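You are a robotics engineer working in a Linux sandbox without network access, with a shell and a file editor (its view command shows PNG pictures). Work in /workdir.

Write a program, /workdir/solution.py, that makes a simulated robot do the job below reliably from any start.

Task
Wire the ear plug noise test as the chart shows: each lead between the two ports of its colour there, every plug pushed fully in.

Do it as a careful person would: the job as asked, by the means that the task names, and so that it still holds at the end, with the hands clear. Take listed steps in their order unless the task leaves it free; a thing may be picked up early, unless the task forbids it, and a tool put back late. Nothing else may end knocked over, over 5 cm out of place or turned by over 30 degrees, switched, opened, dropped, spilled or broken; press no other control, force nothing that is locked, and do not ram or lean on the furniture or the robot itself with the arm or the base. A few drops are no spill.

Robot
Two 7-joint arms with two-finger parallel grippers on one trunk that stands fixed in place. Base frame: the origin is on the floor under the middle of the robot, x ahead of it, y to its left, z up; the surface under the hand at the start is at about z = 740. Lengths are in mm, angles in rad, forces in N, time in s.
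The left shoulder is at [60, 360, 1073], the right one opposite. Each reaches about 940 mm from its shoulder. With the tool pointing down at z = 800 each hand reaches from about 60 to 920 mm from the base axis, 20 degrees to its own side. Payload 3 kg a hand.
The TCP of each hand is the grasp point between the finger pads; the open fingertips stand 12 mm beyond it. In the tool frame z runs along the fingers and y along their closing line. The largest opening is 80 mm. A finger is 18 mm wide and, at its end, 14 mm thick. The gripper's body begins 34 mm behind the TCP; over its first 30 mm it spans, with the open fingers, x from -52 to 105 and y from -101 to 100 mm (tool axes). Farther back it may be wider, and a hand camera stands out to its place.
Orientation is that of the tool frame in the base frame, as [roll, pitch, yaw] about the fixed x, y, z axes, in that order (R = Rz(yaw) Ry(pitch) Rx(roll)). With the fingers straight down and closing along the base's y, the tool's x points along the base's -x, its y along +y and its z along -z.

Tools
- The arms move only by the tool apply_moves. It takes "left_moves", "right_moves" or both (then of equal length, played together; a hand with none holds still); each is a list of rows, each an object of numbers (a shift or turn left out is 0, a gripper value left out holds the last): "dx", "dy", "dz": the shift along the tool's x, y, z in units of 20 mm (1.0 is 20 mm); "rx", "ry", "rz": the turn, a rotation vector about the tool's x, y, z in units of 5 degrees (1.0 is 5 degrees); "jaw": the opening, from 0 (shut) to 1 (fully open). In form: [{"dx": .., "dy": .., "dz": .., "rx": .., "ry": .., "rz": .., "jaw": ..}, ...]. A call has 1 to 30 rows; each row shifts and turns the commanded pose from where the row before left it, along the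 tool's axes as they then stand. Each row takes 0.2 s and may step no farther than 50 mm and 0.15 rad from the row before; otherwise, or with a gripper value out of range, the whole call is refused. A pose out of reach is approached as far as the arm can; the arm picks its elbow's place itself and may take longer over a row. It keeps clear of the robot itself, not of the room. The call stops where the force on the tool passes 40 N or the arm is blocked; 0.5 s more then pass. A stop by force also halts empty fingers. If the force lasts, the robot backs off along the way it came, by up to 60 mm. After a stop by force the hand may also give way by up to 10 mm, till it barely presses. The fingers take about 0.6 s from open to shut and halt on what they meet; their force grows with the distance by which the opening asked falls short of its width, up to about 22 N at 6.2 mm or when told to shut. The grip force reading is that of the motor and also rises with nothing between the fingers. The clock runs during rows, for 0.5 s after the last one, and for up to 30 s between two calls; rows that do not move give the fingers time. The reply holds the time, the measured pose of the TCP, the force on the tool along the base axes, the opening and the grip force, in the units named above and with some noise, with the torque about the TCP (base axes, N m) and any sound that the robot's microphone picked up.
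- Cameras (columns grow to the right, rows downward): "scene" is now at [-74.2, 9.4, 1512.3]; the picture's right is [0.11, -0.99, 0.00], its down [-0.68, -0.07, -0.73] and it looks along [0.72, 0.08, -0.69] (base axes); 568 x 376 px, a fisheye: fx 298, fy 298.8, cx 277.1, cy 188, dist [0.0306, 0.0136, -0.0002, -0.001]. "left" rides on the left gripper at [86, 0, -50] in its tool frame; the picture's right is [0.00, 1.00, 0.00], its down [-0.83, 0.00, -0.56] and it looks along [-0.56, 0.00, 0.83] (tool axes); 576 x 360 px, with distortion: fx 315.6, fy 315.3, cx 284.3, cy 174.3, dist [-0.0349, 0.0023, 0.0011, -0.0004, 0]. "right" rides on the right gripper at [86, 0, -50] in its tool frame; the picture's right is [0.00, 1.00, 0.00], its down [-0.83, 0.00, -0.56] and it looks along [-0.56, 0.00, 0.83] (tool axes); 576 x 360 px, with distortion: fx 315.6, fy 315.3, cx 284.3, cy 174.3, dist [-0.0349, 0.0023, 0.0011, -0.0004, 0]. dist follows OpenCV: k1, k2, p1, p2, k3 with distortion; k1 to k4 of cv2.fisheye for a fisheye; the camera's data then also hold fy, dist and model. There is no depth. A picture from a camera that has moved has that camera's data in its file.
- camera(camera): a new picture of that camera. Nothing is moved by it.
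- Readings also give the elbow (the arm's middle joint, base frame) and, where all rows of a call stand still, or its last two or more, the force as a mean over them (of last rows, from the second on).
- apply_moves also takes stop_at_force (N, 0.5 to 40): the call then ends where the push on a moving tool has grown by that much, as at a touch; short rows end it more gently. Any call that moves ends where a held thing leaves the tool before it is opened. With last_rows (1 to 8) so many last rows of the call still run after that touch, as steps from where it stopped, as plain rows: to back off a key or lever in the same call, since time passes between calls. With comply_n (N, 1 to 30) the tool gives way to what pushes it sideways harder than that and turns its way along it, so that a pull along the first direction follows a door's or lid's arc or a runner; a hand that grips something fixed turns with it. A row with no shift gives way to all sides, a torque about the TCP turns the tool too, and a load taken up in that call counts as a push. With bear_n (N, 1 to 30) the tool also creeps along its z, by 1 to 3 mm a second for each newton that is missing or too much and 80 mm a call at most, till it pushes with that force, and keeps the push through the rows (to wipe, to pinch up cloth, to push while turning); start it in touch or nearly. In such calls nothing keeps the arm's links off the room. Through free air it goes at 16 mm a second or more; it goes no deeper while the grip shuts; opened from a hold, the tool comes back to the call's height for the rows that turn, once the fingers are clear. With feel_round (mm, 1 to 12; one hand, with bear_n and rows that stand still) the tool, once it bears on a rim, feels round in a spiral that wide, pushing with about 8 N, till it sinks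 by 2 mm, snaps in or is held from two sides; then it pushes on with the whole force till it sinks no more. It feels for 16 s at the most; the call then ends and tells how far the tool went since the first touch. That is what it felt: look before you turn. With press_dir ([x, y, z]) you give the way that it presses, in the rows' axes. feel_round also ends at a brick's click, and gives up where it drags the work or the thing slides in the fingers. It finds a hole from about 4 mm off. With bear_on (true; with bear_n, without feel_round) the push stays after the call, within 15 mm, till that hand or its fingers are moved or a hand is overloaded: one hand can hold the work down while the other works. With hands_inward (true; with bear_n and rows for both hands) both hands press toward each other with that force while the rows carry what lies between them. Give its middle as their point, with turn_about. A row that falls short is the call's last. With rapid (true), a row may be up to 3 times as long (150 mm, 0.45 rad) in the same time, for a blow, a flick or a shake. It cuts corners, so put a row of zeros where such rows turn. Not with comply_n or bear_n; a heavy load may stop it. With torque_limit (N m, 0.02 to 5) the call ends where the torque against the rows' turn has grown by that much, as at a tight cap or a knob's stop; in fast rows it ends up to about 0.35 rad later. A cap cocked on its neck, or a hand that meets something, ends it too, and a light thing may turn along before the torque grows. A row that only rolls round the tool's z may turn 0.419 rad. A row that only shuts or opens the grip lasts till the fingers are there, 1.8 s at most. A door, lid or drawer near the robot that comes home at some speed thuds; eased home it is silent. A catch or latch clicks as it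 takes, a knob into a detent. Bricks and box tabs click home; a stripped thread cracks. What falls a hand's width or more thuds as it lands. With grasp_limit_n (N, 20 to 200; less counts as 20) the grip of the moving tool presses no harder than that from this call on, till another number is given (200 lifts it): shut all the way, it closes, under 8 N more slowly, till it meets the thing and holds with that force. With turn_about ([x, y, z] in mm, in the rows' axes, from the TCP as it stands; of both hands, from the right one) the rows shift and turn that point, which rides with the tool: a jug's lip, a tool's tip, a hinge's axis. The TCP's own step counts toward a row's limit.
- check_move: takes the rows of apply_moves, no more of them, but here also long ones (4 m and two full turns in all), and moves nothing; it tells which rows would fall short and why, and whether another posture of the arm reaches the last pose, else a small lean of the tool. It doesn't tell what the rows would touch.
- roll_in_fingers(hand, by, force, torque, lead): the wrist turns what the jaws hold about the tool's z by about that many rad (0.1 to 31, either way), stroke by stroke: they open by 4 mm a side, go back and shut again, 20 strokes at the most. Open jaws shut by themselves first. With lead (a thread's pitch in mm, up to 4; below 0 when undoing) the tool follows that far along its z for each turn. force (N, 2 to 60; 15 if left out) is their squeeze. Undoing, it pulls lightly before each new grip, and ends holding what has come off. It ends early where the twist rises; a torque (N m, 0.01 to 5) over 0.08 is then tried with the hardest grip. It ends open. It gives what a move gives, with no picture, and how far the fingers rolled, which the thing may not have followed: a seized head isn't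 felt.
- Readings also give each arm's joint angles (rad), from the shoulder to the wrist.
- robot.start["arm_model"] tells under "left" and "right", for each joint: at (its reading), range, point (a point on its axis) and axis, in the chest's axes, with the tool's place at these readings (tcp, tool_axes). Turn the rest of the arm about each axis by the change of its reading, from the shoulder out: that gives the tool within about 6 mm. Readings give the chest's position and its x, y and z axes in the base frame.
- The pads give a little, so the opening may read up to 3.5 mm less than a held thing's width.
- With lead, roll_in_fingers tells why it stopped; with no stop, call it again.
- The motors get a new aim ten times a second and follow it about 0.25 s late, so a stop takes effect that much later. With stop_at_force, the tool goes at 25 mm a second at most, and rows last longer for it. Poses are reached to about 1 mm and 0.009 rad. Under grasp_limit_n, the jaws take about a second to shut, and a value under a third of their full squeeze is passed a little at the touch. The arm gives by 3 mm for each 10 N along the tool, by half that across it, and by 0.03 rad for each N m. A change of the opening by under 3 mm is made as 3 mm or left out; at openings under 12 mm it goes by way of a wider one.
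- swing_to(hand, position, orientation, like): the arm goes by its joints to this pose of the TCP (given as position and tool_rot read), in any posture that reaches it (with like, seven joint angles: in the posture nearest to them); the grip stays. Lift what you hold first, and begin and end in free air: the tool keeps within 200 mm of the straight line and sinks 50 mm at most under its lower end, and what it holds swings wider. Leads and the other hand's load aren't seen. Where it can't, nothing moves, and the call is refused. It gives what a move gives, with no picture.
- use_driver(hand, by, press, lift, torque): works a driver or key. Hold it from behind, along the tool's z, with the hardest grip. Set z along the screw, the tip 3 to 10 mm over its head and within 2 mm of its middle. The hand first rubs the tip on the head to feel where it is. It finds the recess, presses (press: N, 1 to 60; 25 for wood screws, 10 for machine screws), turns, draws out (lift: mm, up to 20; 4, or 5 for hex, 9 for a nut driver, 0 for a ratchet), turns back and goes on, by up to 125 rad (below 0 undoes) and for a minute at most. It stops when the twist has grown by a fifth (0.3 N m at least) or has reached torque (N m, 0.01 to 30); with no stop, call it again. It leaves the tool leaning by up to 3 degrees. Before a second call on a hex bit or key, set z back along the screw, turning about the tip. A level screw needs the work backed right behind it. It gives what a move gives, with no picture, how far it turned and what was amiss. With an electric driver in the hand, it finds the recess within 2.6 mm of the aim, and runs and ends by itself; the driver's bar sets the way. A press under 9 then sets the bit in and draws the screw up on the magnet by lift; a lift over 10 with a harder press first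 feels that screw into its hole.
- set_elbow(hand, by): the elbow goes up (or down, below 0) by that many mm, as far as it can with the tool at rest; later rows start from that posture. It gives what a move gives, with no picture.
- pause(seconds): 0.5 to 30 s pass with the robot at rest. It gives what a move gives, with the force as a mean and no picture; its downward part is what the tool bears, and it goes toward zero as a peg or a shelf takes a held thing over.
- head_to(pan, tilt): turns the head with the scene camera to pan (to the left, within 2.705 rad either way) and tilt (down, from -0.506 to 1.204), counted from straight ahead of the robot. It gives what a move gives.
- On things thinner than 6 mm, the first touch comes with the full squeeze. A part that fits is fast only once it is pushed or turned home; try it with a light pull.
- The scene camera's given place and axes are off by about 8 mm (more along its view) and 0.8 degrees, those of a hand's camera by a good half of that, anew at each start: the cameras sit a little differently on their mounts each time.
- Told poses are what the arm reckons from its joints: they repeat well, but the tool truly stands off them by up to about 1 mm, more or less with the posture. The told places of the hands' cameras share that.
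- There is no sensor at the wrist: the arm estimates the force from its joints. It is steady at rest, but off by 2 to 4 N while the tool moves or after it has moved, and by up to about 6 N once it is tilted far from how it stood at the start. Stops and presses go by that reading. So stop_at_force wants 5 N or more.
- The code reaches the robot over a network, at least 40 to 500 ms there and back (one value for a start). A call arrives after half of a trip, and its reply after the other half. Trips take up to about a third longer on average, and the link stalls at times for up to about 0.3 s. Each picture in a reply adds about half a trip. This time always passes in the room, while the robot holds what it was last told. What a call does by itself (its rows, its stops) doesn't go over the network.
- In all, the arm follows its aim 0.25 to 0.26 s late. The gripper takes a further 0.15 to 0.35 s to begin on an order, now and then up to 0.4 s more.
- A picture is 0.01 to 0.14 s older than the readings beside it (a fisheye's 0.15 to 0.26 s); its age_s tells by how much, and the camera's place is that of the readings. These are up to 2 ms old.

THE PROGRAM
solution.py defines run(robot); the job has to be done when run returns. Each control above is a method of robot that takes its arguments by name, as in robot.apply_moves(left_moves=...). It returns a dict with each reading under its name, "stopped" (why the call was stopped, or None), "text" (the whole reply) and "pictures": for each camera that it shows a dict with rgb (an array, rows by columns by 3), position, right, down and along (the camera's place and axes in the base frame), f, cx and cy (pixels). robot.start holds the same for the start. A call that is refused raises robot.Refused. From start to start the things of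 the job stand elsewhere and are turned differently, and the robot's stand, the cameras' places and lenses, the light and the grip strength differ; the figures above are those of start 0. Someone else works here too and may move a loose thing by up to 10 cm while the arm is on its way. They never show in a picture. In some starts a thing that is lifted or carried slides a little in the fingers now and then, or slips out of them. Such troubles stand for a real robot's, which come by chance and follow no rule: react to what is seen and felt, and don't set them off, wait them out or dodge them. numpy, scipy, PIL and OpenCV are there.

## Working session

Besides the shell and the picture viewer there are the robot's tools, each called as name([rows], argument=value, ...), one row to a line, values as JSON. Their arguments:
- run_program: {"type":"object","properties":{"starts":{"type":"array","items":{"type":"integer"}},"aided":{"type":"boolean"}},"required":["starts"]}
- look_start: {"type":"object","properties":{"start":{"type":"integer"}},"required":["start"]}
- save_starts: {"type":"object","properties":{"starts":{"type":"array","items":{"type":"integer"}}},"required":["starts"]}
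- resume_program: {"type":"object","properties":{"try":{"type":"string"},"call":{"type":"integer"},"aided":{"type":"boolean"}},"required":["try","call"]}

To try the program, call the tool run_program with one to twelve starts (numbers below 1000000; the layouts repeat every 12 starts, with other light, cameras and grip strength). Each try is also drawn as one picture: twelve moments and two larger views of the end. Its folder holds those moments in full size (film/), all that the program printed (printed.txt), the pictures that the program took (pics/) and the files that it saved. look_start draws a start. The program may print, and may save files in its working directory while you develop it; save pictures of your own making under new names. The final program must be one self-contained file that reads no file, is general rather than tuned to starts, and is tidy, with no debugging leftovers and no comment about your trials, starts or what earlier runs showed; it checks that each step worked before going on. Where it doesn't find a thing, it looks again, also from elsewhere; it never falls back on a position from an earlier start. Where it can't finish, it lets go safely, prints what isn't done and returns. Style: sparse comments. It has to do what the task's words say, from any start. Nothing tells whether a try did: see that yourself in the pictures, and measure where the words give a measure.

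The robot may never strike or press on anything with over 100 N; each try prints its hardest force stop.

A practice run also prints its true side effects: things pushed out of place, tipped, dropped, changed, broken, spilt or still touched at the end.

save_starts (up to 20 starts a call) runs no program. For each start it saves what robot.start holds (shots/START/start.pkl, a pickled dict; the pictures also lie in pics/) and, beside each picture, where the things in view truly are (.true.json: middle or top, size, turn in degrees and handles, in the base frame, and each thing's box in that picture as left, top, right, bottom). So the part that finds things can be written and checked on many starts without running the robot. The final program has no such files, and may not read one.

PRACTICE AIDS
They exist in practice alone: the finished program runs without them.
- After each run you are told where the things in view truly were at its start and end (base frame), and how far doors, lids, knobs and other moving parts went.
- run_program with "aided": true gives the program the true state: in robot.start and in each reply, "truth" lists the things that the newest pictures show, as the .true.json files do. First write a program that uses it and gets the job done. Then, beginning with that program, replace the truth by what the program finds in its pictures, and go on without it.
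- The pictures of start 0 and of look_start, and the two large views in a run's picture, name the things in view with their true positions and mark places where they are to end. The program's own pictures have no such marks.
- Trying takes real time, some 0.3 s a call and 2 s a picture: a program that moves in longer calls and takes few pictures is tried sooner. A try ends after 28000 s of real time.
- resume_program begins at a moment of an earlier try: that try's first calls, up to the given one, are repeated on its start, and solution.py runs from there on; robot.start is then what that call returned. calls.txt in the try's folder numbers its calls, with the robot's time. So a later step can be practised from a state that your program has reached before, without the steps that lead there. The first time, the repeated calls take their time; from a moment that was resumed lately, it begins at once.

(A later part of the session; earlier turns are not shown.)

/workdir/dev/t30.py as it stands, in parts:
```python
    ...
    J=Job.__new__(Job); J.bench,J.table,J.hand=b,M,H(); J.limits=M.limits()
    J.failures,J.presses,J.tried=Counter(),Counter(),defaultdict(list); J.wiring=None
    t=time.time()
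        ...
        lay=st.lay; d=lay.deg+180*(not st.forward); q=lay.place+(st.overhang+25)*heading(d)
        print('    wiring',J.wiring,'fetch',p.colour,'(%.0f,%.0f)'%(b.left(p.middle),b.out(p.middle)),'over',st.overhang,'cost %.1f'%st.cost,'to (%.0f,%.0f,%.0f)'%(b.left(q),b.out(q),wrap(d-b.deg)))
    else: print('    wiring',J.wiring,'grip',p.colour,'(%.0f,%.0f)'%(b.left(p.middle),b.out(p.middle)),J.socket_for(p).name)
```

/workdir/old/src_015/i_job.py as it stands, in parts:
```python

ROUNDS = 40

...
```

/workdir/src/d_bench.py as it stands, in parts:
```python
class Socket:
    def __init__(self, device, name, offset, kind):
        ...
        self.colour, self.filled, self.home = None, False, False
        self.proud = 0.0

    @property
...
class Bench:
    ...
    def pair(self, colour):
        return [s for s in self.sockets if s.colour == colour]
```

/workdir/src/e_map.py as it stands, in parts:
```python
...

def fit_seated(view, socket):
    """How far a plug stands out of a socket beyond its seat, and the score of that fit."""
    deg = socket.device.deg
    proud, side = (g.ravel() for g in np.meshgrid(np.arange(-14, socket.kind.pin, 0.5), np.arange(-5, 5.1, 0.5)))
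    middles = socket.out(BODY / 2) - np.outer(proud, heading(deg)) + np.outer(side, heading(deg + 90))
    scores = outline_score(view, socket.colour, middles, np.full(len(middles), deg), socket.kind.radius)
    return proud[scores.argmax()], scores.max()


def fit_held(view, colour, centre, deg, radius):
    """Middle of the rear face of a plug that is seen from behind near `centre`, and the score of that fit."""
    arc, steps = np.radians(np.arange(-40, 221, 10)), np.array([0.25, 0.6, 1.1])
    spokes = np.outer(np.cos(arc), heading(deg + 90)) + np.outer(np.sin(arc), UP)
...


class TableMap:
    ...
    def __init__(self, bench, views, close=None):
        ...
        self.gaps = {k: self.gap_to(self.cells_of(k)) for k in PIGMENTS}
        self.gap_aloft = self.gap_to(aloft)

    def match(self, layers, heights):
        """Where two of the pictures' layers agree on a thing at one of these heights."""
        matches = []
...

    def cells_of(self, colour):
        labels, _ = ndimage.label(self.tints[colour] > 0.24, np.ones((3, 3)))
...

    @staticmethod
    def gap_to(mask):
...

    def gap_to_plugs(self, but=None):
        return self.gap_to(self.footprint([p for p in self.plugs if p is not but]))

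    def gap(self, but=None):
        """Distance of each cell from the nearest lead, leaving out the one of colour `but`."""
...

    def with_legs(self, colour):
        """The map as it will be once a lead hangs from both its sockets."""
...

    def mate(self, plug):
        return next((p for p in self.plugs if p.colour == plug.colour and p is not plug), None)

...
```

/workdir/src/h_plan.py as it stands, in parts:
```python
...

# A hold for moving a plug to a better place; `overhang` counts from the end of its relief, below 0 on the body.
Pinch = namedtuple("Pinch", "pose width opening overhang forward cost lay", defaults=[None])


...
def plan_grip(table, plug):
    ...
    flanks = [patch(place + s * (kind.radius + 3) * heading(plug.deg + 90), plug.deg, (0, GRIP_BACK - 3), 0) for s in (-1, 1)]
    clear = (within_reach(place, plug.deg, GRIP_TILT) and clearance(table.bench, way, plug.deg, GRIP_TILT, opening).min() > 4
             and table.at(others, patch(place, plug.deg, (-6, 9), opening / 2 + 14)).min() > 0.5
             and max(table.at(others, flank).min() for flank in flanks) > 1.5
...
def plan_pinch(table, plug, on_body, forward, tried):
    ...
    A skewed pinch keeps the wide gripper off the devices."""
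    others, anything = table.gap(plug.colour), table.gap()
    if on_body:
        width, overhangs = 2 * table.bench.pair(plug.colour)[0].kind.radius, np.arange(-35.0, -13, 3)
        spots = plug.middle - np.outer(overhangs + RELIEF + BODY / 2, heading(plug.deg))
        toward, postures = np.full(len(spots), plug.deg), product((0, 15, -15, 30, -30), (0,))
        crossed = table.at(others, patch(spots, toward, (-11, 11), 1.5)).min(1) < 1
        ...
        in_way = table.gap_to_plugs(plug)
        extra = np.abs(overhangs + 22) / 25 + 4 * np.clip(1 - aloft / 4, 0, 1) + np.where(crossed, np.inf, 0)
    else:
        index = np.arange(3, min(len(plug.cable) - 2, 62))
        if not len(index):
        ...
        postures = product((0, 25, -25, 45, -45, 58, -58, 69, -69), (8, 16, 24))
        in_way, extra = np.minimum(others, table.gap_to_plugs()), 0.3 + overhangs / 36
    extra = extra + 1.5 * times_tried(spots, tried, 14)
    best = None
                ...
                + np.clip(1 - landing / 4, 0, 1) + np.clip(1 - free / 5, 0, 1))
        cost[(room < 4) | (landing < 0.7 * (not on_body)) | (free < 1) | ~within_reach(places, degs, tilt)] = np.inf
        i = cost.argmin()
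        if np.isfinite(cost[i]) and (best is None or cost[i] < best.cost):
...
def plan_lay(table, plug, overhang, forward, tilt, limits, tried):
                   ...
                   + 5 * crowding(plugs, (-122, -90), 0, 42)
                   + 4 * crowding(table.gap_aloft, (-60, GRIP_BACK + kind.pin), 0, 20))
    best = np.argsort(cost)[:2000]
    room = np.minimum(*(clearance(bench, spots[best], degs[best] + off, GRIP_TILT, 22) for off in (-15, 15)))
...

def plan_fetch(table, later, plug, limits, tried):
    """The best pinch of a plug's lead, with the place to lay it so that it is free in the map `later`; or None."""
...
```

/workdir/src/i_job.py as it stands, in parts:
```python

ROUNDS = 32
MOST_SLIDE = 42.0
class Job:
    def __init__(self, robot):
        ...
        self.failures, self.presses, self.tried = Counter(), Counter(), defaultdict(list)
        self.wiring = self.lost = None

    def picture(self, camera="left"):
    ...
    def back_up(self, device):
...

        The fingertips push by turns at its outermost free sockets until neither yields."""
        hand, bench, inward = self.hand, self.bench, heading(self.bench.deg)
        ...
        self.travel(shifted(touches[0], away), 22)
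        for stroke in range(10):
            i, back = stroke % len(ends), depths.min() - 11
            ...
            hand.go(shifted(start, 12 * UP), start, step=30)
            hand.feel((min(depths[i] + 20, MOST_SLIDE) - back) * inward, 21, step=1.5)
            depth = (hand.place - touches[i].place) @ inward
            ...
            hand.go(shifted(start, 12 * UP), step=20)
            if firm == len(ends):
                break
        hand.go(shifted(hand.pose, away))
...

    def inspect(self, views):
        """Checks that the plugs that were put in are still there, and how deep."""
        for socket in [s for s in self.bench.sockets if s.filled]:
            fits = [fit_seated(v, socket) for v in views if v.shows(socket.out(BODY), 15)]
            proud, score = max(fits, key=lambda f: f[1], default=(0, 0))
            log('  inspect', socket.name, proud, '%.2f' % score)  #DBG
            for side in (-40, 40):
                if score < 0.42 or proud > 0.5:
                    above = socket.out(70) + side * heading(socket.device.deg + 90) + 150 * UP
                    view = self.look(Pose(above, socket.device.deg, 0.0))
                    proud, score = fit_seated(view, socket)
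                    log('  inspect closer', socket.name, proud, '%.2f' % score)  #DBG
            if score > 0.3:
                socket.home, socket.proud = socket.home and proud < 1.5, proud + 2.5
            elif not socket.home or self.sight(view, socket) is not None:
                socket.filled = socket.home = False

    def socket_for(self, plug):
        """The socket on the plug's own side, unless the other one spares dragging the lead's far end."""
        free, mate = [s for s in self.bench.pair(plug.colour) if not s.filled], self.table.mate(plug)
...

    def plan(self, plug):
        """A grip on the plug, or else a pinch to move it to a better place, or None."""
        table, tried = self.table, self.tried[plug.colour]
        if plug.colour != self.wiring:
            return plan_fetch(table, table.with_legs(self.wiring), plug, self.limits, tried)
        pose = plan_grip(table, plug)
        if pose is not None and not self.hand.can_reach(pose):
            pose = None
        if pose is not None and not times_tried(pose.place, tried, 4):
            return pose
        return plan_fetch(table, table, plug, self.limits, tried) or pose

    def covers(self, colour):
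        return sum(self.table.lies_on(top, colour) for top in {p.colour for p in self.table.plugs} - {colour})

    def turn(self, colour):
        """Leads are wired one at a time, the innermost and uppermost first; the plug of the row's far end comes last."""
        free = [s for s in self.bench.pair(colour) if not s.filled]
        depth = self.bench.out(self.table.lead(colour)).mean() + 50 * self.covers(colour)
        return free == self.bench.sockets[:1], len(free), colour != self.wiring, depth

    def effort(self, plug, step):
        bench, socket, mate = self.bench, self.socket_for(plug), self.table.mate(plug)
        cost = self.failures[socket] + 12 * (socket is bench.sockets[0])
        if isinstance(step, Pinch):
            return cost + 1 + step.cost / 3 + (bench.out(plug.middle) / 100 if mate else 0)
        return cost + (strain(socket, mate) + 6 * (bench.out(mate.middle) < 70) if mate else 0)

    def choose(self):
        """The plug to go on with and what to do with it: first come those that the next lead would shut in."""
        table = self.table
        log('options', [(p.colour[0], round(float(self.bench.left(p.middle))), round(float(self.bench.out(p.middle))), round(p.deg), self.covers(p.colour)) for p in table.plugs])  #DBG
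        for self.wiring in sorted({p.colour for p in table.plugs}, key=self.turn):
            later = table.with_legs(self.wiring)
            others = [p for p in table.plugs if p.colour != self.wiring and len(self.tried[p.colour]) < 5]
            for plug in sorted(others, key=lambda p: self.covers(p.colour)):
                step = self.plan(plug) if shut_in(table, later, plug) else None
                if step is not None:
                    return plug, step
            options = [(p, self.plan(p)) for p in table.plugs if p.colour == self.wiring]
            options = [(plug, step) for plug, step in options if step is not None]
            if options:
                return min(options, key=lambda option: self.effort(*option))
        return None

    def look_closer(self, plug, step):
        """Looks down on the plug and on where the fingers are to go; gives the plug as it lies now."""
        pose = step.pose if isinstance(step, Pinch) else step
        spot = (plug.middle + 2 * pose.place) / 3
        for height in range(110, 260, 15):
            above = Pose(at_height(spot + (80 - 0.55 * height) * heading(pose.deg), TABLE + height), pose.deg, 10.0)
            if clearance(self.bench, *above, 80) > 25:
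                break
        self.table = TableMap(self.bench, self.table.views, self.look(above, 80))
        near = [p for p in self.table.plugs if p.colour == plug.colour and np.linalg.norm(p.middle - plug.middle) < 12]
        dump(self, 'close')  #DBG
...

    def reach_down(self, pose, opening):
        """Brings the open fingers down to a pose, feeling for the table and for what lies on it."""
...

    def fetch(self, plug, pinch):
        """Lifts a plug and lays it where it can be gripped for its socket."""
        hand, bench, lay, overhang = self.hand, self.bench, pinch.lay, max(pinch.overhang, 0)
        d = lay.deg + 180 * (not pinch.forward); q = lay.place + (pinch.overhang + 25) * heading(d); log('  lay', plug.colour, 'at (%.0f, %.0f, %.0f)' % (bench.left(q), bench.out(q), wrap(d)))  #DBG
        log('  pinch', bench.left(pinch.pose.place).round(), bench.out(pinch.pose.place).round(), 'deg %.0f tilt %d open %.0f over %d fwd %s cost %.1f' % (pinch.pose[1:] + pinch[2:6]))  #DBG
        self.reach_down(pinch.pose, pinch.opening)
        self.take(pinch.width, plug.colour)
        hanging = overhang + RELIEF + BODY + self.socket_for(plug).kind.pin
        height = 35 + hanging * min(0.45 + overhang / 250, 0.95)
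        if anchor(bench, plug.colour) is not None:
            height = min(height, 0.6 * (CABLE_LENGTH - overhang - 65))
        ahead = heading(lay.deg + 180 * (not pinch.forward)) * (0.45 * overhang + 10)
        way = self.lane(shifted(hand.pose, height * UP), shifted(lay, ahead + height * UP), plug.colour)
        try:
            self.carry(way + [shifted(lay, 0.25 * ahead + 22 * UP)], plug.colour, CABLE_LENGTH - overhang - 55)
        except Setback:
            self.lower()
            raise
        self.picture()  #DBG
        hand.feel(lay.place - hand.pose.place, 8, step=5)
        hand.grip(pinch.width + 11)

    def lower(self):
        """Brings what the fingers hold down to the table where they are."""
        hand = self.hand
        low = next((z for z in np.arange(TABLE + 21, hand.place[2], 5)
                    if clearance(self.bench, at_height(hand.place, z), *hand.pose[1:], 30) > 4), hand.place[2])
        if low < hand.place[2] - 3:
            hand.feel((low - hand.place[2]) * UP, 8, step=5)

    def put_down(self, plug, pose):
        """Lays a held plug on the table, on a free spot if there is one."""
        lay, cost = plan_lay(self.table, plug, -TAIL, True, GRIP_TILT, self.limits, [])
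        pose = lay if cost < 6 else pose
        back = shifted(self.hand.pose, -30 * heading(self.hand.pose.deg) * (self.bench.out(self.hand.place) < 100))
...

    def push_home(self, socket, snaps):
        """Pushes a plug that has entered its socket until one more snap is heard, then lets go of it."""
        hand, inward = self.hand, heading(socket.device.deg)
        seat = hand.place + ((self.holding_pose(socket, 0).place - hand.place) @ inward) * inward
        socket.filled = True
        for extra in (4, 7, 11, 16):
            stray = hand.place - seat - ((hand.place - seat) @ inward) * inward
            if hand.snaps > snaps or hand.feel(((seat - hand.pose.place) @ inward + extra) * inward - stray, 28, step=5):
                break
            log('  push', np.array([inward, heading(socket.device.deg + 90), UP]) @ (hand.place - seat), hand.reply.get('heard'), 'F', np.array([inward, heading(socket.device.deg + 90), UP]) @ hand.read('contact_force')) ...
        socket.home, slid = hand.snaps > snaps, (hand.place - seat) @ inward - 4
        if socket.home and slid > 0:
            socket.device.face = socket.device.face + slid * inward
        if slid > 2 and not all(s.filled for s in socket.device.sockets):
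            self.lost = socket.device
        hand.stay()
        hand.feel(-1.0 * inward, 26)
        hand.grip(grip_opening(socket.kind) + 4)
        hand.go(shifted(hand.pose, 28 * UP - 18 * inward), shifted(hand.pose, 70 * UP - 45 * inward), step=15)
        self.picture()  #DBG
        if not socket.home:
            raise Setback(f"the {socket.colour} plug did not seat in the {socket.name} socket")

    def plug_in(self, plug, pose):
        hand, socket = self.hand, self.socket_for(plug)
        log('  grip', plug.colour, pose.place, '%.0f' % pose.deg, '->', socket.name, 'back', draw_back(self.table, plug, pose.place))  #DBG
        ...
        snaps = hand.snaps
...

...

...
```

View /tmp/m.png

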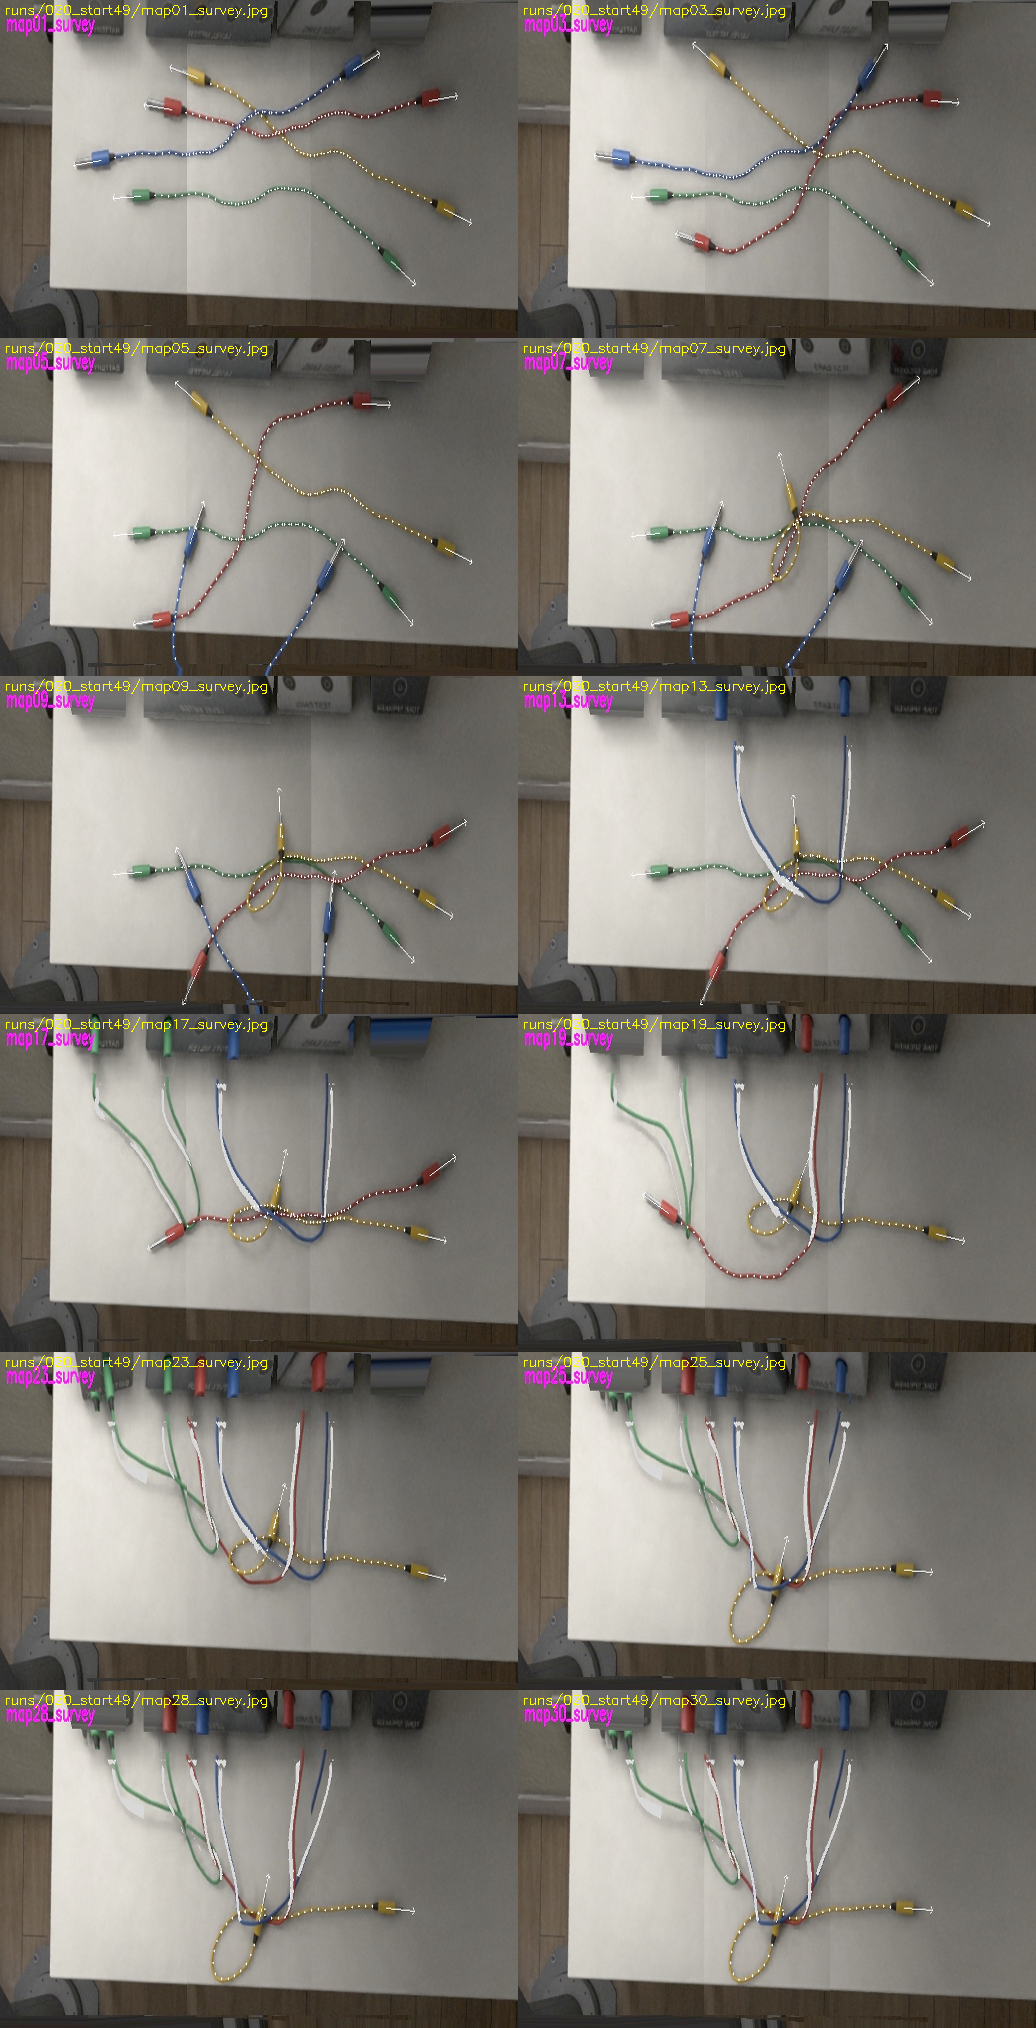

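```bash
cd /workdir && python3 - <<'EOF'
import re
def sub(f,a,b,n=1):
    s=open(f).read(); assert s.count(a)>=1,(f,a); assert n!=1 or s.count(a)==1,(f,a,s.count(a)); open(f,'w').write(s.replace(a,b))
def between(f,start,end,new):
    s=open(f).read(); i=s.index(start); j=s.index(end,i) if end else len(s); open(f,'w').write(s[:i]+new+s[j:])
E,D,H,J='src/e_map.py','src/d_bench.py','src/h_plan.py','src/i_job.py'
between(E,'def fit_seated','def fit_held','''def fit_seated(view, socket):
    """How a plug in a socket is off its known seat (mm outward, mm leftward, degrees), and the score of that fit."""
    deg, off = socket.device.deg, np.zeros(3)
    for ranges in ((np.arange(-14, 34, 2), np.arange(-24, 25, 2), (-14, -7, 0, 7, 14)), [np.arange(-2, 2.1, 0.5)] * 2 + [range(-6, 7, 2)]):
        offs = off + np.array(list(product(*ranges)))
        middles = socket.out(BODY / 2) + offs[:, :2] @ np.array([-heading(deg), heading(deg + 90)])
        scores = outline_score(view, socket.colour, middles, deg + offs[:, 2], socket.kind.radius)
        off = offs[scores.argmax()]
    return off, scores.max()


''')
sub(E,'''        self.gap_aloft = self.gap_to(aloft)
''','''        self.gap_aloft = self.gap_to(aloft)
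        wired = [k for k in PIGMENTS if all(s.filled for s in bench.pair(k))]
        self.loops = {k: self.gap_to_hull(np.vstack([self.attached(k)] + [s.place for s in bench.pair(k)])) for k in wired}
''')
between(E,'    def cells_of','    @staticmethod','''    def trail(self, points, width):
        mask = np.zeros(self.seen.shape, np.uint8)
        return cv2.polylines(mask, [np.round(self.cell(points)).astype(np.int32)], False, 1, width) > 0

    def cells_of(self, colour):
        labels, _ = ndimage.label(self.tints[colour] > 0.24, np.ones((3, 3)))
        large, plugs = np.bincount(labels.ravel()) > 25, [p for p in self.plugs if p.colour == colour]
        return np.any([large[labels] & (labels > 0), self.footprint(plugs)] + [self.trail(p.cable, 2) for p in plugs], 0)

    def attached(self, colour):
        """Points of a wired lead, without stray specks of its colour."""
        labels, _ = ndimage.label(self.gaps[colour] < 12)
        return self.points[(self.gaps[colour] == 0) & (np.bincount(labels.ravel())[labels] > 2000)]

''')
sub(E,'''    def gap(self, but=None):''','''    def gap_to_hull(self, points):
        mask = np.zeros(self.seen.shape, np.uint8)
        self.draw(mask, points)
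        return self.gap_to(mask > 0)

    def gap_to_loops(self, colour):
        """Distance from the wired leads that this one is too short to be linked with, and from what they enclose."""
        return np.min([np.full(self.seen.shape, 500, np.float32)]
                      + [gap for k, gap in self.loops.items() if self.bench.span(k, colour) > 130], 0)

    def enclosed(self, plug):
        """How many points of a plug's cable lie in or behind such a loop: they must be drawn out from under it."""
        inside = self.at(self.gap_to_loops(plug.colour), np.vstack([plug.middle, plug.cable[:55]])) < 2
        return inside.nonzero()[0].max() + 1 if inside.any() else 0

    def gap(self, but=None):''')
between(E,'    def with_legs','    def mate','''    def with_arches(self, colours):
        """The map as it will be once these leads hang from their sockets."""
        table = copy(self)
        table.bench, table.gaps, table.loops = deepcopy(self.bench), dict(self.gaps), dict(self.loops)
        for colour in colours:
            arch = self.bench.arch(colour)
            band = self.trail(arch, 20)
            table.gaps[colour], table.loops[colour] = np.minimum(self.gaps[colour], self.gap_to(band)), self.gap_to_hull(arch)
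            table.gap_aloft = np.minimum(table.gap_aloft, self.gap_to(band & (self.bench.out(self.points) < 135)))
            for socket in table.bench.pair(colour):
                socket.filled = True
        return table

    def without(self, colour):
        table = copy(self)
        table.plugs = [p for p in self.plugs if p.colour != colour]
        table.gaps = {k: gap for k, gap in self.gaps.items() if k != colour}
        return table

''')
sub(D,'''        return [s for s in self.sockets if s.colour == colour]
''','''        return [s for s in self.sockets if s.colour == colour]

    def span(self, colour, other):
        """The least distance between the sockets of two leads."""
        return min(np.linalg.norm(s.place - t.place) for s, t in product(self.pair(colour), self.pair(other)))

    def arch(self, colour):
        """Points of the half ellipse that a lead makes between its sockets."""
        a, b = (s.out(BODY + RELIEF) for s in self.pair(colour))
        angles, depth = np.linspace(0, np.pi, 30)[:, None], 2 * CABLE_LENGTH / np.pi - np.linalg.norm(a - b) / 2
        return (a + b) / 2 + np.cos(angles) * (a - b) / 2 - np.sin(angles) * depth * heading(self.deg)
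''')
sub(D,"        self.proud = 0.0\n","        self.plug_off = np.zeros(3)\n")
EOF
grep -n "def rough_layout" -A28 src/c_row.py | head -5; cat src/f_chart.py
```

```text
10:def rough_layout(view):
11-    """Middle of the leads and the bearing across them, away from the robot, from a head picture."""
12-    points = lattice(UP * (TABLE + 6), heading(0), np.arange(150, 1100, 2.0), heading(90), np.arange(-900, 900, 2.0))
13-    c = cv2.GaussianBlur(view.sample(view.chroma, points), (0, 0), 2.0)
14-    narrow, pairs = stand_out(c, 21), []


def read_chart(view, bench):
    """The colours of the chart's ports from left to right, or None if they aren't all seen."""
    points = lattice(bench.point(0, -130, TABLE), heading(bench.deg + 90), np.arange(400, -400, -1.0), UP, np.arange(170, 420.0))
    c = view.sample(view.chroma, points)
    narrow, seen = stand_out(c, 41), view.shows(points)
    strength = {k: cv2.GaussianBlur(np.minimum(tint(narrow, k), tint(c, k)) * seen, (0, 0), 2.5) for k in PIGMENTS}
    dots = []
    for colour, image in strength.items():
        rows, cols = peaks(image, 21, 0.15)
        dots += [(k, r, colour) for r, k in zip(rows[:2], cols[:2])]
    if len(dots) < len(bench.sockets):
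        return None
    cols, rows, colours = zip(*sorted(dots))
    in_line = np.abs(np.polyval(np.polyfit(cols, rows, 1), cols) - rows).max() < 6
    fitting = len({(colour, s.kind) for colour, s in zip(colours, bench.sockets)}) == len(PIGMENTS)
    return colours if in_line and fitting else None
```

```bash
cd /workdir && cat > dev/ed.py <<'EOF'
def sub(f,a,b,n=1):
    s=open(f).read(); assert s.count(a)>=1,(f,a); assert n!=1 or s.count(a)==1,(f,a,s.count(a)); open(f,'w').write(s.replace(a,b))
def between(f,start,end,new):
    s=open(f).read(); i=s.index(start); j=s.index(end,i) if end else len(s); open(f,'w').write(s[:i]+new+s[j:])
A,E,D,G,H,J='src/a_geom.py','src/e_map.py','src/d_bench.py','src/g_hand.py','src/h_plan.py','src/i_job.py'
EOF
python3 - <<'EOF'
exec(open('dev/ed.py').read())
sub(E,"self.footprint([p for p in self.plugs if p is not but])","self.footprint([p for p in self.plugs if but is None or p.middle is not but.middle])")
sub(E,"p.colour == plug.colour and p is not plug)","p.colour == plug.colour and p.middle is not plug.middle)")
sub(H,'''# A hold for moving a plug to a better place; `overhang` counts from the end of its relief, below 0 on the body.
Pinch = namedtuple("Pinch", "pose width opening overhang forward cost lay", defaults=[None])''','''# A hold for moving a plug to a better place; `overhang` counts from the end of its relief, below 0 on the body.
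# If there is a `regrip`, the fingers change to that grip where they lay the plug.
Pinch = namedtuple("Pinch", "pose width opening overhang forward cost lay regrip", defaults=[None, None])''')
sub(H,'''    clear = (within_reach(place, plug.deg, GRIP_TILT) and clearance(table.bench, way, plug.deg, GRIP_TILT, opening).min() > 4
''','''    clear = (plug.score and not table.enclosed(plug) and within_reach(place, plug.deg, GRIP_TILT)
             and clearance(table.bench, way, plug.deg, GRIP_TILT, opening).min() > 4
''')
sub(H,'''    others, anything = table.gap(plug.colour), table.gap()
    if on_body:
''','''    others, anything, enclosed = table.gap(plug.colour), table.gap(), table.enclosed(plug)
    if on_body:
        if enclosed or not plug.score:
            return None
''')
sub(H,"product((0, 15, -15, 30, -30), (0,))","product((0, 15, -15, 30, -30), (0, 24))")
sub(H,"np.abs(overhangs + 22) / 25","np.abs(overhangs + 20) / 25")
sub(H,"index = np.arange(3, min(len(plug.cable) - 2, 62))","index = np.arange(enclosed + 3, min(len(plug.cable) - 2, 62))")
sub(H,"        in_way, extra = np.minimum(others, table.gap_to_plugs()), 0.3 + overhangs / 36\n","        in_way = np.minimum(others, table.gap_to_plugs())\n        extra = 0.3 + overhangs / 36 + (np.maximum(overhangs - 80, 0) / 50) ** 2\n")
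sub(H,'''        if on_body:
            landing = np.where((landing < 0.7) | (table.at(others, swept).min(1) < 1), 0, 4)
            places[landing == 0, 2] += OVER_CABLE
''','''        blocked = (room < 4) | (free < 1) | ~within_reach(places, degs, tilt)
        if on_body:
            landing = np.where((landing < 0.7) | (table.at(others, swept).min(1) < 1), 0, 4)
            places[landing == 0, 2] += OVER_CABLE
''')
sub(H,"        cost[(room < 4) | (landing < 0.7 * (not on_body)) | (free < 1) | ~within_reach(places, degs, tilt)] = np.inf\n","        cost[blocked | (landing < 0.7) & (tilt > 0)] = np.inf\n")
sub(H,'''                   + 4 * crowding(table.gap_aloft, (-60, GRIP_BACK + kind.pin), 0, 20))''','''                   + 4 * crowding(table.gap_aloft, (-60, GRIP_BACK + kind.pin), 0, 20)
                   + 5 * crowding(table.gap_to_loops(plug.colour), (-150, GRIP_BACK), 0, 45))''')
between(H,'def plan_fetch',None,'''def plan_regrip(table, plug, pinch):
    """The grip for its socket that a plug allows once it is laid from a pinch on its body, or None."""
    middle = pinch.lay.place + (pinch.overhang + RELIEF + BODY / 2) * heading(pinch.lay.deg)
    laid = plug._replace(middle=middle, deg=pinch.lay.deg, cable=middle[None])
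    return plan_grip(table.without(plug.colour), laid) if pinch.overhang < 0 and pinch.forward else None


def plan_fetch(table, later, plug, limits, tried):
    """The best pinch of a plug's lead, with the place to lay it so that it is free in the map `later`; or None."""
    options = []
    for pinch in pinches(table, plug, tried):
        if all(pinch.cost < o.cost - 0.5 for o in options):
            tilt = pinch.pose.tilt if pinch.overhang < 0 else 8
            lay, cost = plan_lay(later, plug, pinch.overhang, pinch.forward, tilt, limits, tried)
            if np.isfinite(cost):
                pinch = pinch._replace(lay=lay, cost=pinch.cost + cost)
                regrip = plan_regrip(table, plug, pinch) if later is table else None
                options.append(pinch._replace(regrip=regrip, cost=pinch.cost - 1.5 * bool(regrip)))
    return min(options, key=lambda o: o.cost, default=None)


def shut_in(table, later, plug):
    """Whether a plug is much harder to get at in the map `later` than it is now."""
    out = table.bench.out(plug.middle)
    if out < 175 and later.at(later.gap_to_loops(plug.colour), plug.middle) < 30:
        return True
    if out > 150 or plan_grip(later, plug) is not None:
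        return False
    now, then = (min((pinch.cost for pinch in pinches(t, plug, [])), default=np.inf) for t in (table, later))
    log('  shut in?', plug.colour, table.bench.left(plug.middle).round(), '%.1f %.1f' % (now, then))  #DBG
    return then > max(now + 1, 3)
''')
sub(J,"ROUNDS = 32","ROUNDS = 40")
sub(J,"        self.wiring = self.lost = None\n","        self.order, self.lost = [], None\n")
sub(J,"The fingertips push by turns at its outermost free sockets until neither yields.","The fingertips push by turns at its outermost free sockets until it stands firm twice in a row.")
sub(J,"MOST_SLIDE) - back) * inward, 21, step=1.5)","MOST_SLIDE) - back) * inward, 21 + 5 * firm, step=1.5)")
sub(J,"            if firm == len(ends):\n","            if firm == 2:\n")
sub(J,"for stroke in range(10):","for stroke in range(12):")
between(J,'    def inspect','    def socket_for','''    def inspect(self, views):
        """Checks that the plugs that were put in are still there, and how deep."""
        for socket in [s for s in self.bench.sockets if s.filled]:
            fits = [fit_seated(v, socket) for v in views if v.shows(socket.out(BODY), 15)]
            (off, score), empty = max(fits, key=lambda f: f[1], default=(np.zeros(3), 0)), False
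            log('  inspect', socket.name, off, '%.2f' % score)  #DBG
            for side in (40, -40):
                if score < 0.42 or off[0] > 0.5:
                    with suppress(Setback):
                        above = socket.out(75) - side * heading(socket.device.deg + 90) + 135 * UP
                        view = self.look(Pose(above, socket.device.deg, 0.0))
                        (off, score), empty = fit_seated(view, socket), empty or self.sight(view, socket) is not None
                        log('  inspect closer', socket.name, off, '%.2f' % score, empty)  #DBG
            if empty or score < 0.3 and not socket.home:
                socket.filled = socket.home = False
            elif score > 0.3:
                socket.home, socket.plug_off = socket.home and off[0] < 1.2, off

''')
between(J,'    def plan(self','    def covers','''    def plan(self, plug):
        """A grip on the plug, or else a pinch to move it to a better place, or None."""
        table, tried, earlier = self.table, self.tried[plug.colour], self.order[:self.order.index(plug.colour)]
        if earlier:
            return plan_fetch(table, table.with_arches(earlier), plug, self.limits, tried)
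        pose = plan_grip(table, plug)
        if pose is not None and not self.hand.can_reach(pose):
            pose = None
        if pose is not None and not times_tried(pose.place, tried, 4):
            return pose
        return plan_fetch(table, table, plug, self.limits, tried) or pose

''')
between(J,'    def turn(self','    def reach_down','''    def turn(self, colour):
        """Leads are wired one at a time: those of the row's middle first, and of equals the innermost and uppermost.

        The row's first socket comes last, since the lead in it would cover the others' far plugs."""
        sockets, pair = self.bench.sockets, self.bench.pair(colour)
        free, at_end = [s for s in pair if not s.filled], sockets[0] in pair or sockets[-1] in pair
        depth = self.bench.out(self.table.lead(colour)).mean() + 50 * self.covers(colour)
        return free == sockets[:1], len(free), at_end, [colour] != self.order[:1], depth

    def effort(self, plug, step):
        """Ranks the steps for a lead's two plugs: the one that is harder to get at goes first, before it is pushed about."""
        bench, socket, mate = self.bench, self.socket_for(plug), self.table.mate(plug)
        cost = self.failures[socket] + 12 * (socket is bench.sockets[0])
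        if isinstance(step, Pinch):
            cost += step.cost / 4 + bench.out(plug.middle) / 50 - 4
        if mate and (isinstance(step, Pose) or step.regrip):
            cost += strain(socket, mate) + 6 * (bench.out(mate.middle) < 70)
        return cost

    def choose(self):
        """The plug to go on with and what to do with it; first come those that the next lead would shut in."""
        table = self.table
        log('options', [(p.colour[0], round(float(self.bench.left(p.middle))), round(float(self.bench.out(p.middle))), round(p.deg), int(self.covers(p.colour)), int(table.enclosed(p))) for p in table.plugs])  #DBG
        self.order = sorted({p.colour for p in table.plugs}, key=self.turn)
        for colour in list(self.order):
            options = [(p, self.plan(p)) for p in table.plugs if p.colour == colour]
            options = [option for option in options if option[1] is not None]
            if options:
                best, later = min(options, key=lambda option: self.effort(*option)), table.with_arches([colour])
                fetching = isinstance(best[1], Pinch) and not best[1].regrip
                for plug in sorted(table.plugs, key=lambda p: self.covers(p.colour)):
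                    waits = plug.colour == colour or fetching and table.lies_on(colour, plug.colour)
                    if not waits and len(self.tried[plug.colour]) < 5 and shut_in(table, later, plug):
                        step = self.plan(plug)
                        if step is not None:
                            return plug, step
                return best
            self.order.append(self.order.pop(0))
        return None

    def look_closer(self, plug, step):
        """Looks down on the plug and on where the fingers are to go; gives the plug and the step for it anew."""
        pose = step.pose if isinstance(step, Pinch) else step
        spot = (plug.middle + 2 * pose.place) / 3
        for height in range(110, 260, 15):
            above = Pose(at_height(spot + (80 - 0.55 * height) * heading(pose.deg), TABLE + height), pose.deg, 10.0)
            if clearance(self.bench, *above, 80) > 25:
                break
        close = TableMap(self.bench, self.table.views, self.look(above, 80))
        dump(self, 'close', close)  #DBG
        near = [p for p in close.plugs if p.colour == plug.colour and np.linalg.norm(p.middle - plug.middle) < 12]
        if near:
            self.table, plug = close, near[0]
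        # A plug that is half hidden or lies askew can still be moved by its cable.
        fresh = self.plan(plug if near else plug._replace(score=0))
        if fresh is None or not near and close.at(close.gaps[plug.colour], fresh.pose.place) > 3:
            self.tried[plug.colour].append(pose.place)
            raise Setback(f"the {plug.colour} lead can't be taken where it was meant to be")
        return plug, fresh

''')
between(J,'    def fetch(self','    def lower','''    def fetch(self, plug, pinch):
        """Lifts a plug and lays it where it can be gripped for its socket; the fingers end loose around it."""
        hand, bench, lay, overhang = self.hand, self.bench, pinch.lay, max(pinch.overhang, 0)
        d = lay.deg + 180 * (not pinch.forward); q = lay.place + (pinch.overhang + 25) * heading(d); log('  lay', plug.colour, 'at (%.0f, %.0f, %.0f)' % (bench.left(q), bench.out(q), wrap(d)), 'regrip' * bool(pinch.regrip))  #DBG
        log('  pinch', bench.left(pinch.pose.place).round(), bench.out(pinch.pose.place).round(), 'deg %.0f tilt %d open %.0f over %d fwd %s cost %.1f' % (pinch.pose[1:] + pinch[2:6]))  #DBG
        self.reach_down(pinch.pose, pinch.opening)
        self.take(pinch.width, plug.colour)
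        if pinch.regrip:
            lay = lay._replace(place=at_height(lay.place, pinch.pose.place[2] + 1.5))
        hanging = overhang + RELIEF + BODY + self.socket_for(plug).kind.pin
        height = min(35 + hanging * (0.45 + overhang / 250), 150)
        if anchor(bench, plug.colour) is not None:
            height = min(height, 0.6 * (CABLE_LENGTH - overhang - 65))
        ahead = heading(lay.deg + 180 * (not pinch.forward)) * (0.45 * overhang + 10)
        way = self.lane(shifted(hand.pose, height * UP), shifted(lay, ahead + height * UP), plug.colour)
        try:
            self.carry(way + [shifted(lay, 0.25 * ahead + 22 * UP)], plug.colour, CABLE_LENGTH - overhang - 55)
        except Setback:
            self.lower()
            raise
        self.picture()  #DBG
        hand.feel(lay.place - hand.pose.place, 8, step=5)
        hand.grip(pinch.width + 10)

    def regrip(self, pose):
        """Leans the loose fingers into the grip for a socket, with the plug lying between them."""
        hand = self.hand
        hand.go(shifted(pose, 3 * UP), step=4)
        hand.feel(-5.5 * UP, 6, step=1)
        log('  regrip: off', hand.place - pose.place); self.picture()  #DBG
        if hand.place[2] > pose.place[2] + 2.6:
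            raise Setback("the fingers met something above the table")

''')
between(J,'    def push_home','    def recover','''    def push_home(self, socket, snaps):
        """Pushes a plug that has entered its socket until one more snap is heard or it stands firm, then lets go of it."""
        hand, inward = self.hand, heading(self.hand.pose.deg)
        seat = hand.place + ((self.holding_pose(socket, 0).place - hand.place) @ inward) * inward
        for extra in (4, 7, 11, 16, 24, 32, 40):
            stray = hand.place - seat - ((hand.place - seat) @ inward) * inward
            if hand.snaps > snaps or hand.feel(((seat - hand.pose.place) @ inward + extra) * inward - stray, 28, step=5):
                break
            log('  push', np.array([inward, heading(socket.device.deg + 90), UP]) @ (hand.place - seat), hand.reply.get('heard'), 'F', np.array([inward, heading(socket.device.deg + 90), UP]) @ hand.read('contact_force'))  #DBG
        # A plug that is pressed a second time may have been home already, and then makes no sound.
        socket.home, socket.filled = hand.snaps > snaps or socket.filled, True
        slid = (hand.place - seat) @ inward - 4
        log('  pushed', socket.name, 'snap' * (hand.snaps > snaps), 'slid %.1f' % slid)  #DBG
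        socket.device.face = socket.device.face + max(slid, 0) * inward
        if slid > 2 and not all(s.filled for s in socket.device.sockets):
            self.lost = socket.device
        hand.stay()
        hand.feel(-1.0 * inward, 26)
        hand.grip(grip_opening(socket.kind) + 4)
        hand.go(shifted(hand.pose, 28 * UP - 18 * inward), shifted(hand.pose, 70 * UP - 45 * inward), step=15)
        self.picture()  #DBG

    def plug_in(self, plug, socket, pose, back):
        """Takes the plug between the fingers to its socket, first drawing it `back` so many mm."""
        hand = self.hand
        log('  grip', plug.colour, self.bench.left(pose.place).round(), self.bench.out(pose.place).round(), '%.0f' % pose.deg, '->', socket.name, 'back', back)  #DBG
        self.take(2 * socket.kind.radius, plug.colour)
        snaps = hand.snaps
        try:
            free = shifted(hand.pose, 6 * UP - back * heading(pose.deg))
            way = self.lane(shifted(free, 74 * UP), self.holding_pose(socket, 80, 45 * UP), plug.colour)
            self.carry([free] + way, plug.colour)
            self.find_hole(socket, *self.aim_at(socket))
        except Setback as e:  #DBG
            log('  trouble with plug in hand:', e); self.picture()  #DBG
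            if hand.opening > 1:  #DBG
                self.put_down(plug, pose)  #DBG
            raise  #DBG
        except Setback:
            if hand.opening > 1:
                self.put_down(plug, pose)
            raise
        self.push_home(socket, snaps)

    def press_in(self, socket):
        """Takes a fresh grip on a plug that stands out, and pushes it home and its device against the rail."""
        (proud, side, turn), deg = socket.plug_off, socket.device.deg
        pose = self.holding_pose(socket, proud + 2.5, side * heading(deg + 90))._replace(deg=deg + turn)
        inward = heading(pose.deg)
        self.travel(shifted(pose, 70 * UP - 45 * inward), grip_opening(socket.kind) + 4)
        self.hand.settle(shifted(pose, 28 * UP - 18 * inward))
        if self.hand.feel(18 * inward - 28 * UP, 8, step=3):
            raise Setback(f"the fingers met something at the {socket.name} socket")
        self.take(2 * socket.kind.radius, socket.colour)
        self.push_home(socket, self.hand.snaps)

    def let_go(self):
        """Opens the fingers a little, lifts them off whatever they were at, and opens them wide to shed any cable."""
        hand = self.hand
        if hand.opening < 15:
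            hand.grip(hand.opening + 10)
        back = -heading(self.bench.deg) * np.clip(70 - self.bench.out(hand.place), 0, 40)
        hand.go(shifted(hand.pose, 0.15 * back + 25 * UP), shifted(hand.pose, back + 55 * UP), step=15)
        hand.grip(80)

    def move(self, plug, step):
        socket = self.socket_for(plug)
        if isinstance(step, Pose):
            self.tried[plug.colour].append(step.place)
            self.reach_down(step, grip_opening(socket.kind))
            self.plug_in(plug, socket, step, draw_back(self.table, plug, step.place))
            return
        self.tried[plug.colour].append(step.pose.place)
        self.failures[socket] += 1
        self.fetch(plug, step)
        if step.regrip:
            self.regrip(step.regrip)
            self.plug_in(plug, socket, step.regrip, 0)
        else:
            self.let_go()

    def step(self):
        """Does the next thing that the pictures call for; tells whether there was any."""
        for socket in self.bench.sockets:
            if socket.filled and not socket.home and self.presses[socket] < 5:
                self.presses[socket] += 1
                self.press_in(socket)
                return True
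        choice = self.choose()
        if choice is None:
            return False
        socket = self.socket_for(choice[0])
        try:
            self.move(*self.look_closer(*choice))
        except Setback:
            self.failures[socket] += 3
            raise
        return True

''')
between(J,'    def recover','    def work','''    def recover(self, device):
        """Finds a device that has moved, and sets it against the rail again if it came forward."""
        before = [self.bench.out(s.place) for s in device.sockets]
        self.find_again(device)
        if np.max([self.bench.out(s.place) for s in device.sockets] - np.array(before)) > 3:
            self.back_up(device)
            self.find_again(device)

''')
sub(J,"def dump(job, tag):  #DBG\n    M = job.table;","def dump(job, tag, M=None):  #DBG\n    M = M or job.table;")
sub(J,"wiring=job.wiring","order=job.order, mount=job.mount")
EOF
sed -i 's/J.wiring=None/J.order=[]/; s/J.wiring/J.order[0]/g' dev/t30.py; sed -i "s/'cost %.1f'%st.cost,/'cost %.1f'%st.cost,'REGRIP'*bool(st.regrip),/" dev/t30.py; rm -f log.txt; python3 dev/t30.py 0 1 2 3 4 5 6 7 8 9 10 11 | grep -v "^    [rgby]("
```

```text
0 order [('red', 0), ('blue', 1), ('green', 1), ('yellow', 1)] 2.5s
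    wiring red fetch red (339,46) over 32.0 cost 3.6  to (220,100,49)
1 order [('blue', 0), ('red', 1), ('green', 1), ('yellow', 1)] 0.5s
    wiring blue fetch blue (183,30) over 24.0 cost 4.0  to (110,186,59)
2 order [('blue', 0), ('red', 1), ('green', 1), ('yellow', 1)] 0.9s
    wiring blue fetch blue (107,61) over 28.0 cost 4.7  to (66,216,90)
3 order [('blue', 0), ('red', 1), ('green', 1), ('yellow', 1)] 1.3s
    wiring blue fetch blue (-277,51) over -35.0 cost 3.3  to (-190,205,-77)
4 order [('blue', 0), ('red', 1), ('green', 1), ('yellow', 1)] 1.7s
    wiring blue fetch blue (-259,39) over 48.0 cost 6.4  to (-255,204,-108)
5 order [('blue', 0), ('red', 1), ('yellow', 1), ('green', 1)] 2.2s
    wiring blue fetch blue (-222,62) over 48.0 cost 4.5  to (-234,138,-99)
6 order [('blue', 0), ('red', 1), ('green', 1), ('yellow', 1)] 3.2s
    wiring blue fetch blue (-251,38) over 68.0 cost 5.0  to (-202,188,-91)
7 order [('blue', 0), ('red', 1), ('green', 1), ('yellow', 1)] 2.1s
    wiring blue fetch blue (-291,75) over -23.0 cost 3.8  to (-214,235,-86)
8 order [('red', 0), ('blue', 1), ('green', 1), ('yellow', 1)] 2.0s
    wiring red fetch blue (199,81) over 88.0 cost 7.8  to (139,236,91)
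9 order [('blue', 0), ('red', 1), ('green', 1), ('yellow', 1)] 2.4s
    wiring blue fetch blue (184,51) over 32.0 cost 6.4  to (11,118,35)
10 order [('blue', 0), ('red', 1), ('yellow', 1), ('green', 1)] 2.0s
    wiring blue fetch blue (-236,36) over 60.0 cost 4.3  to (-214,141,-95)
11 order [('blue', 0), ('red', 1), ('green', 1), ('yellow', 1)] 2.6s
    wiring blue fetch blue (172,32) over 36.0 cost 4.1  to (133,208,91)
```

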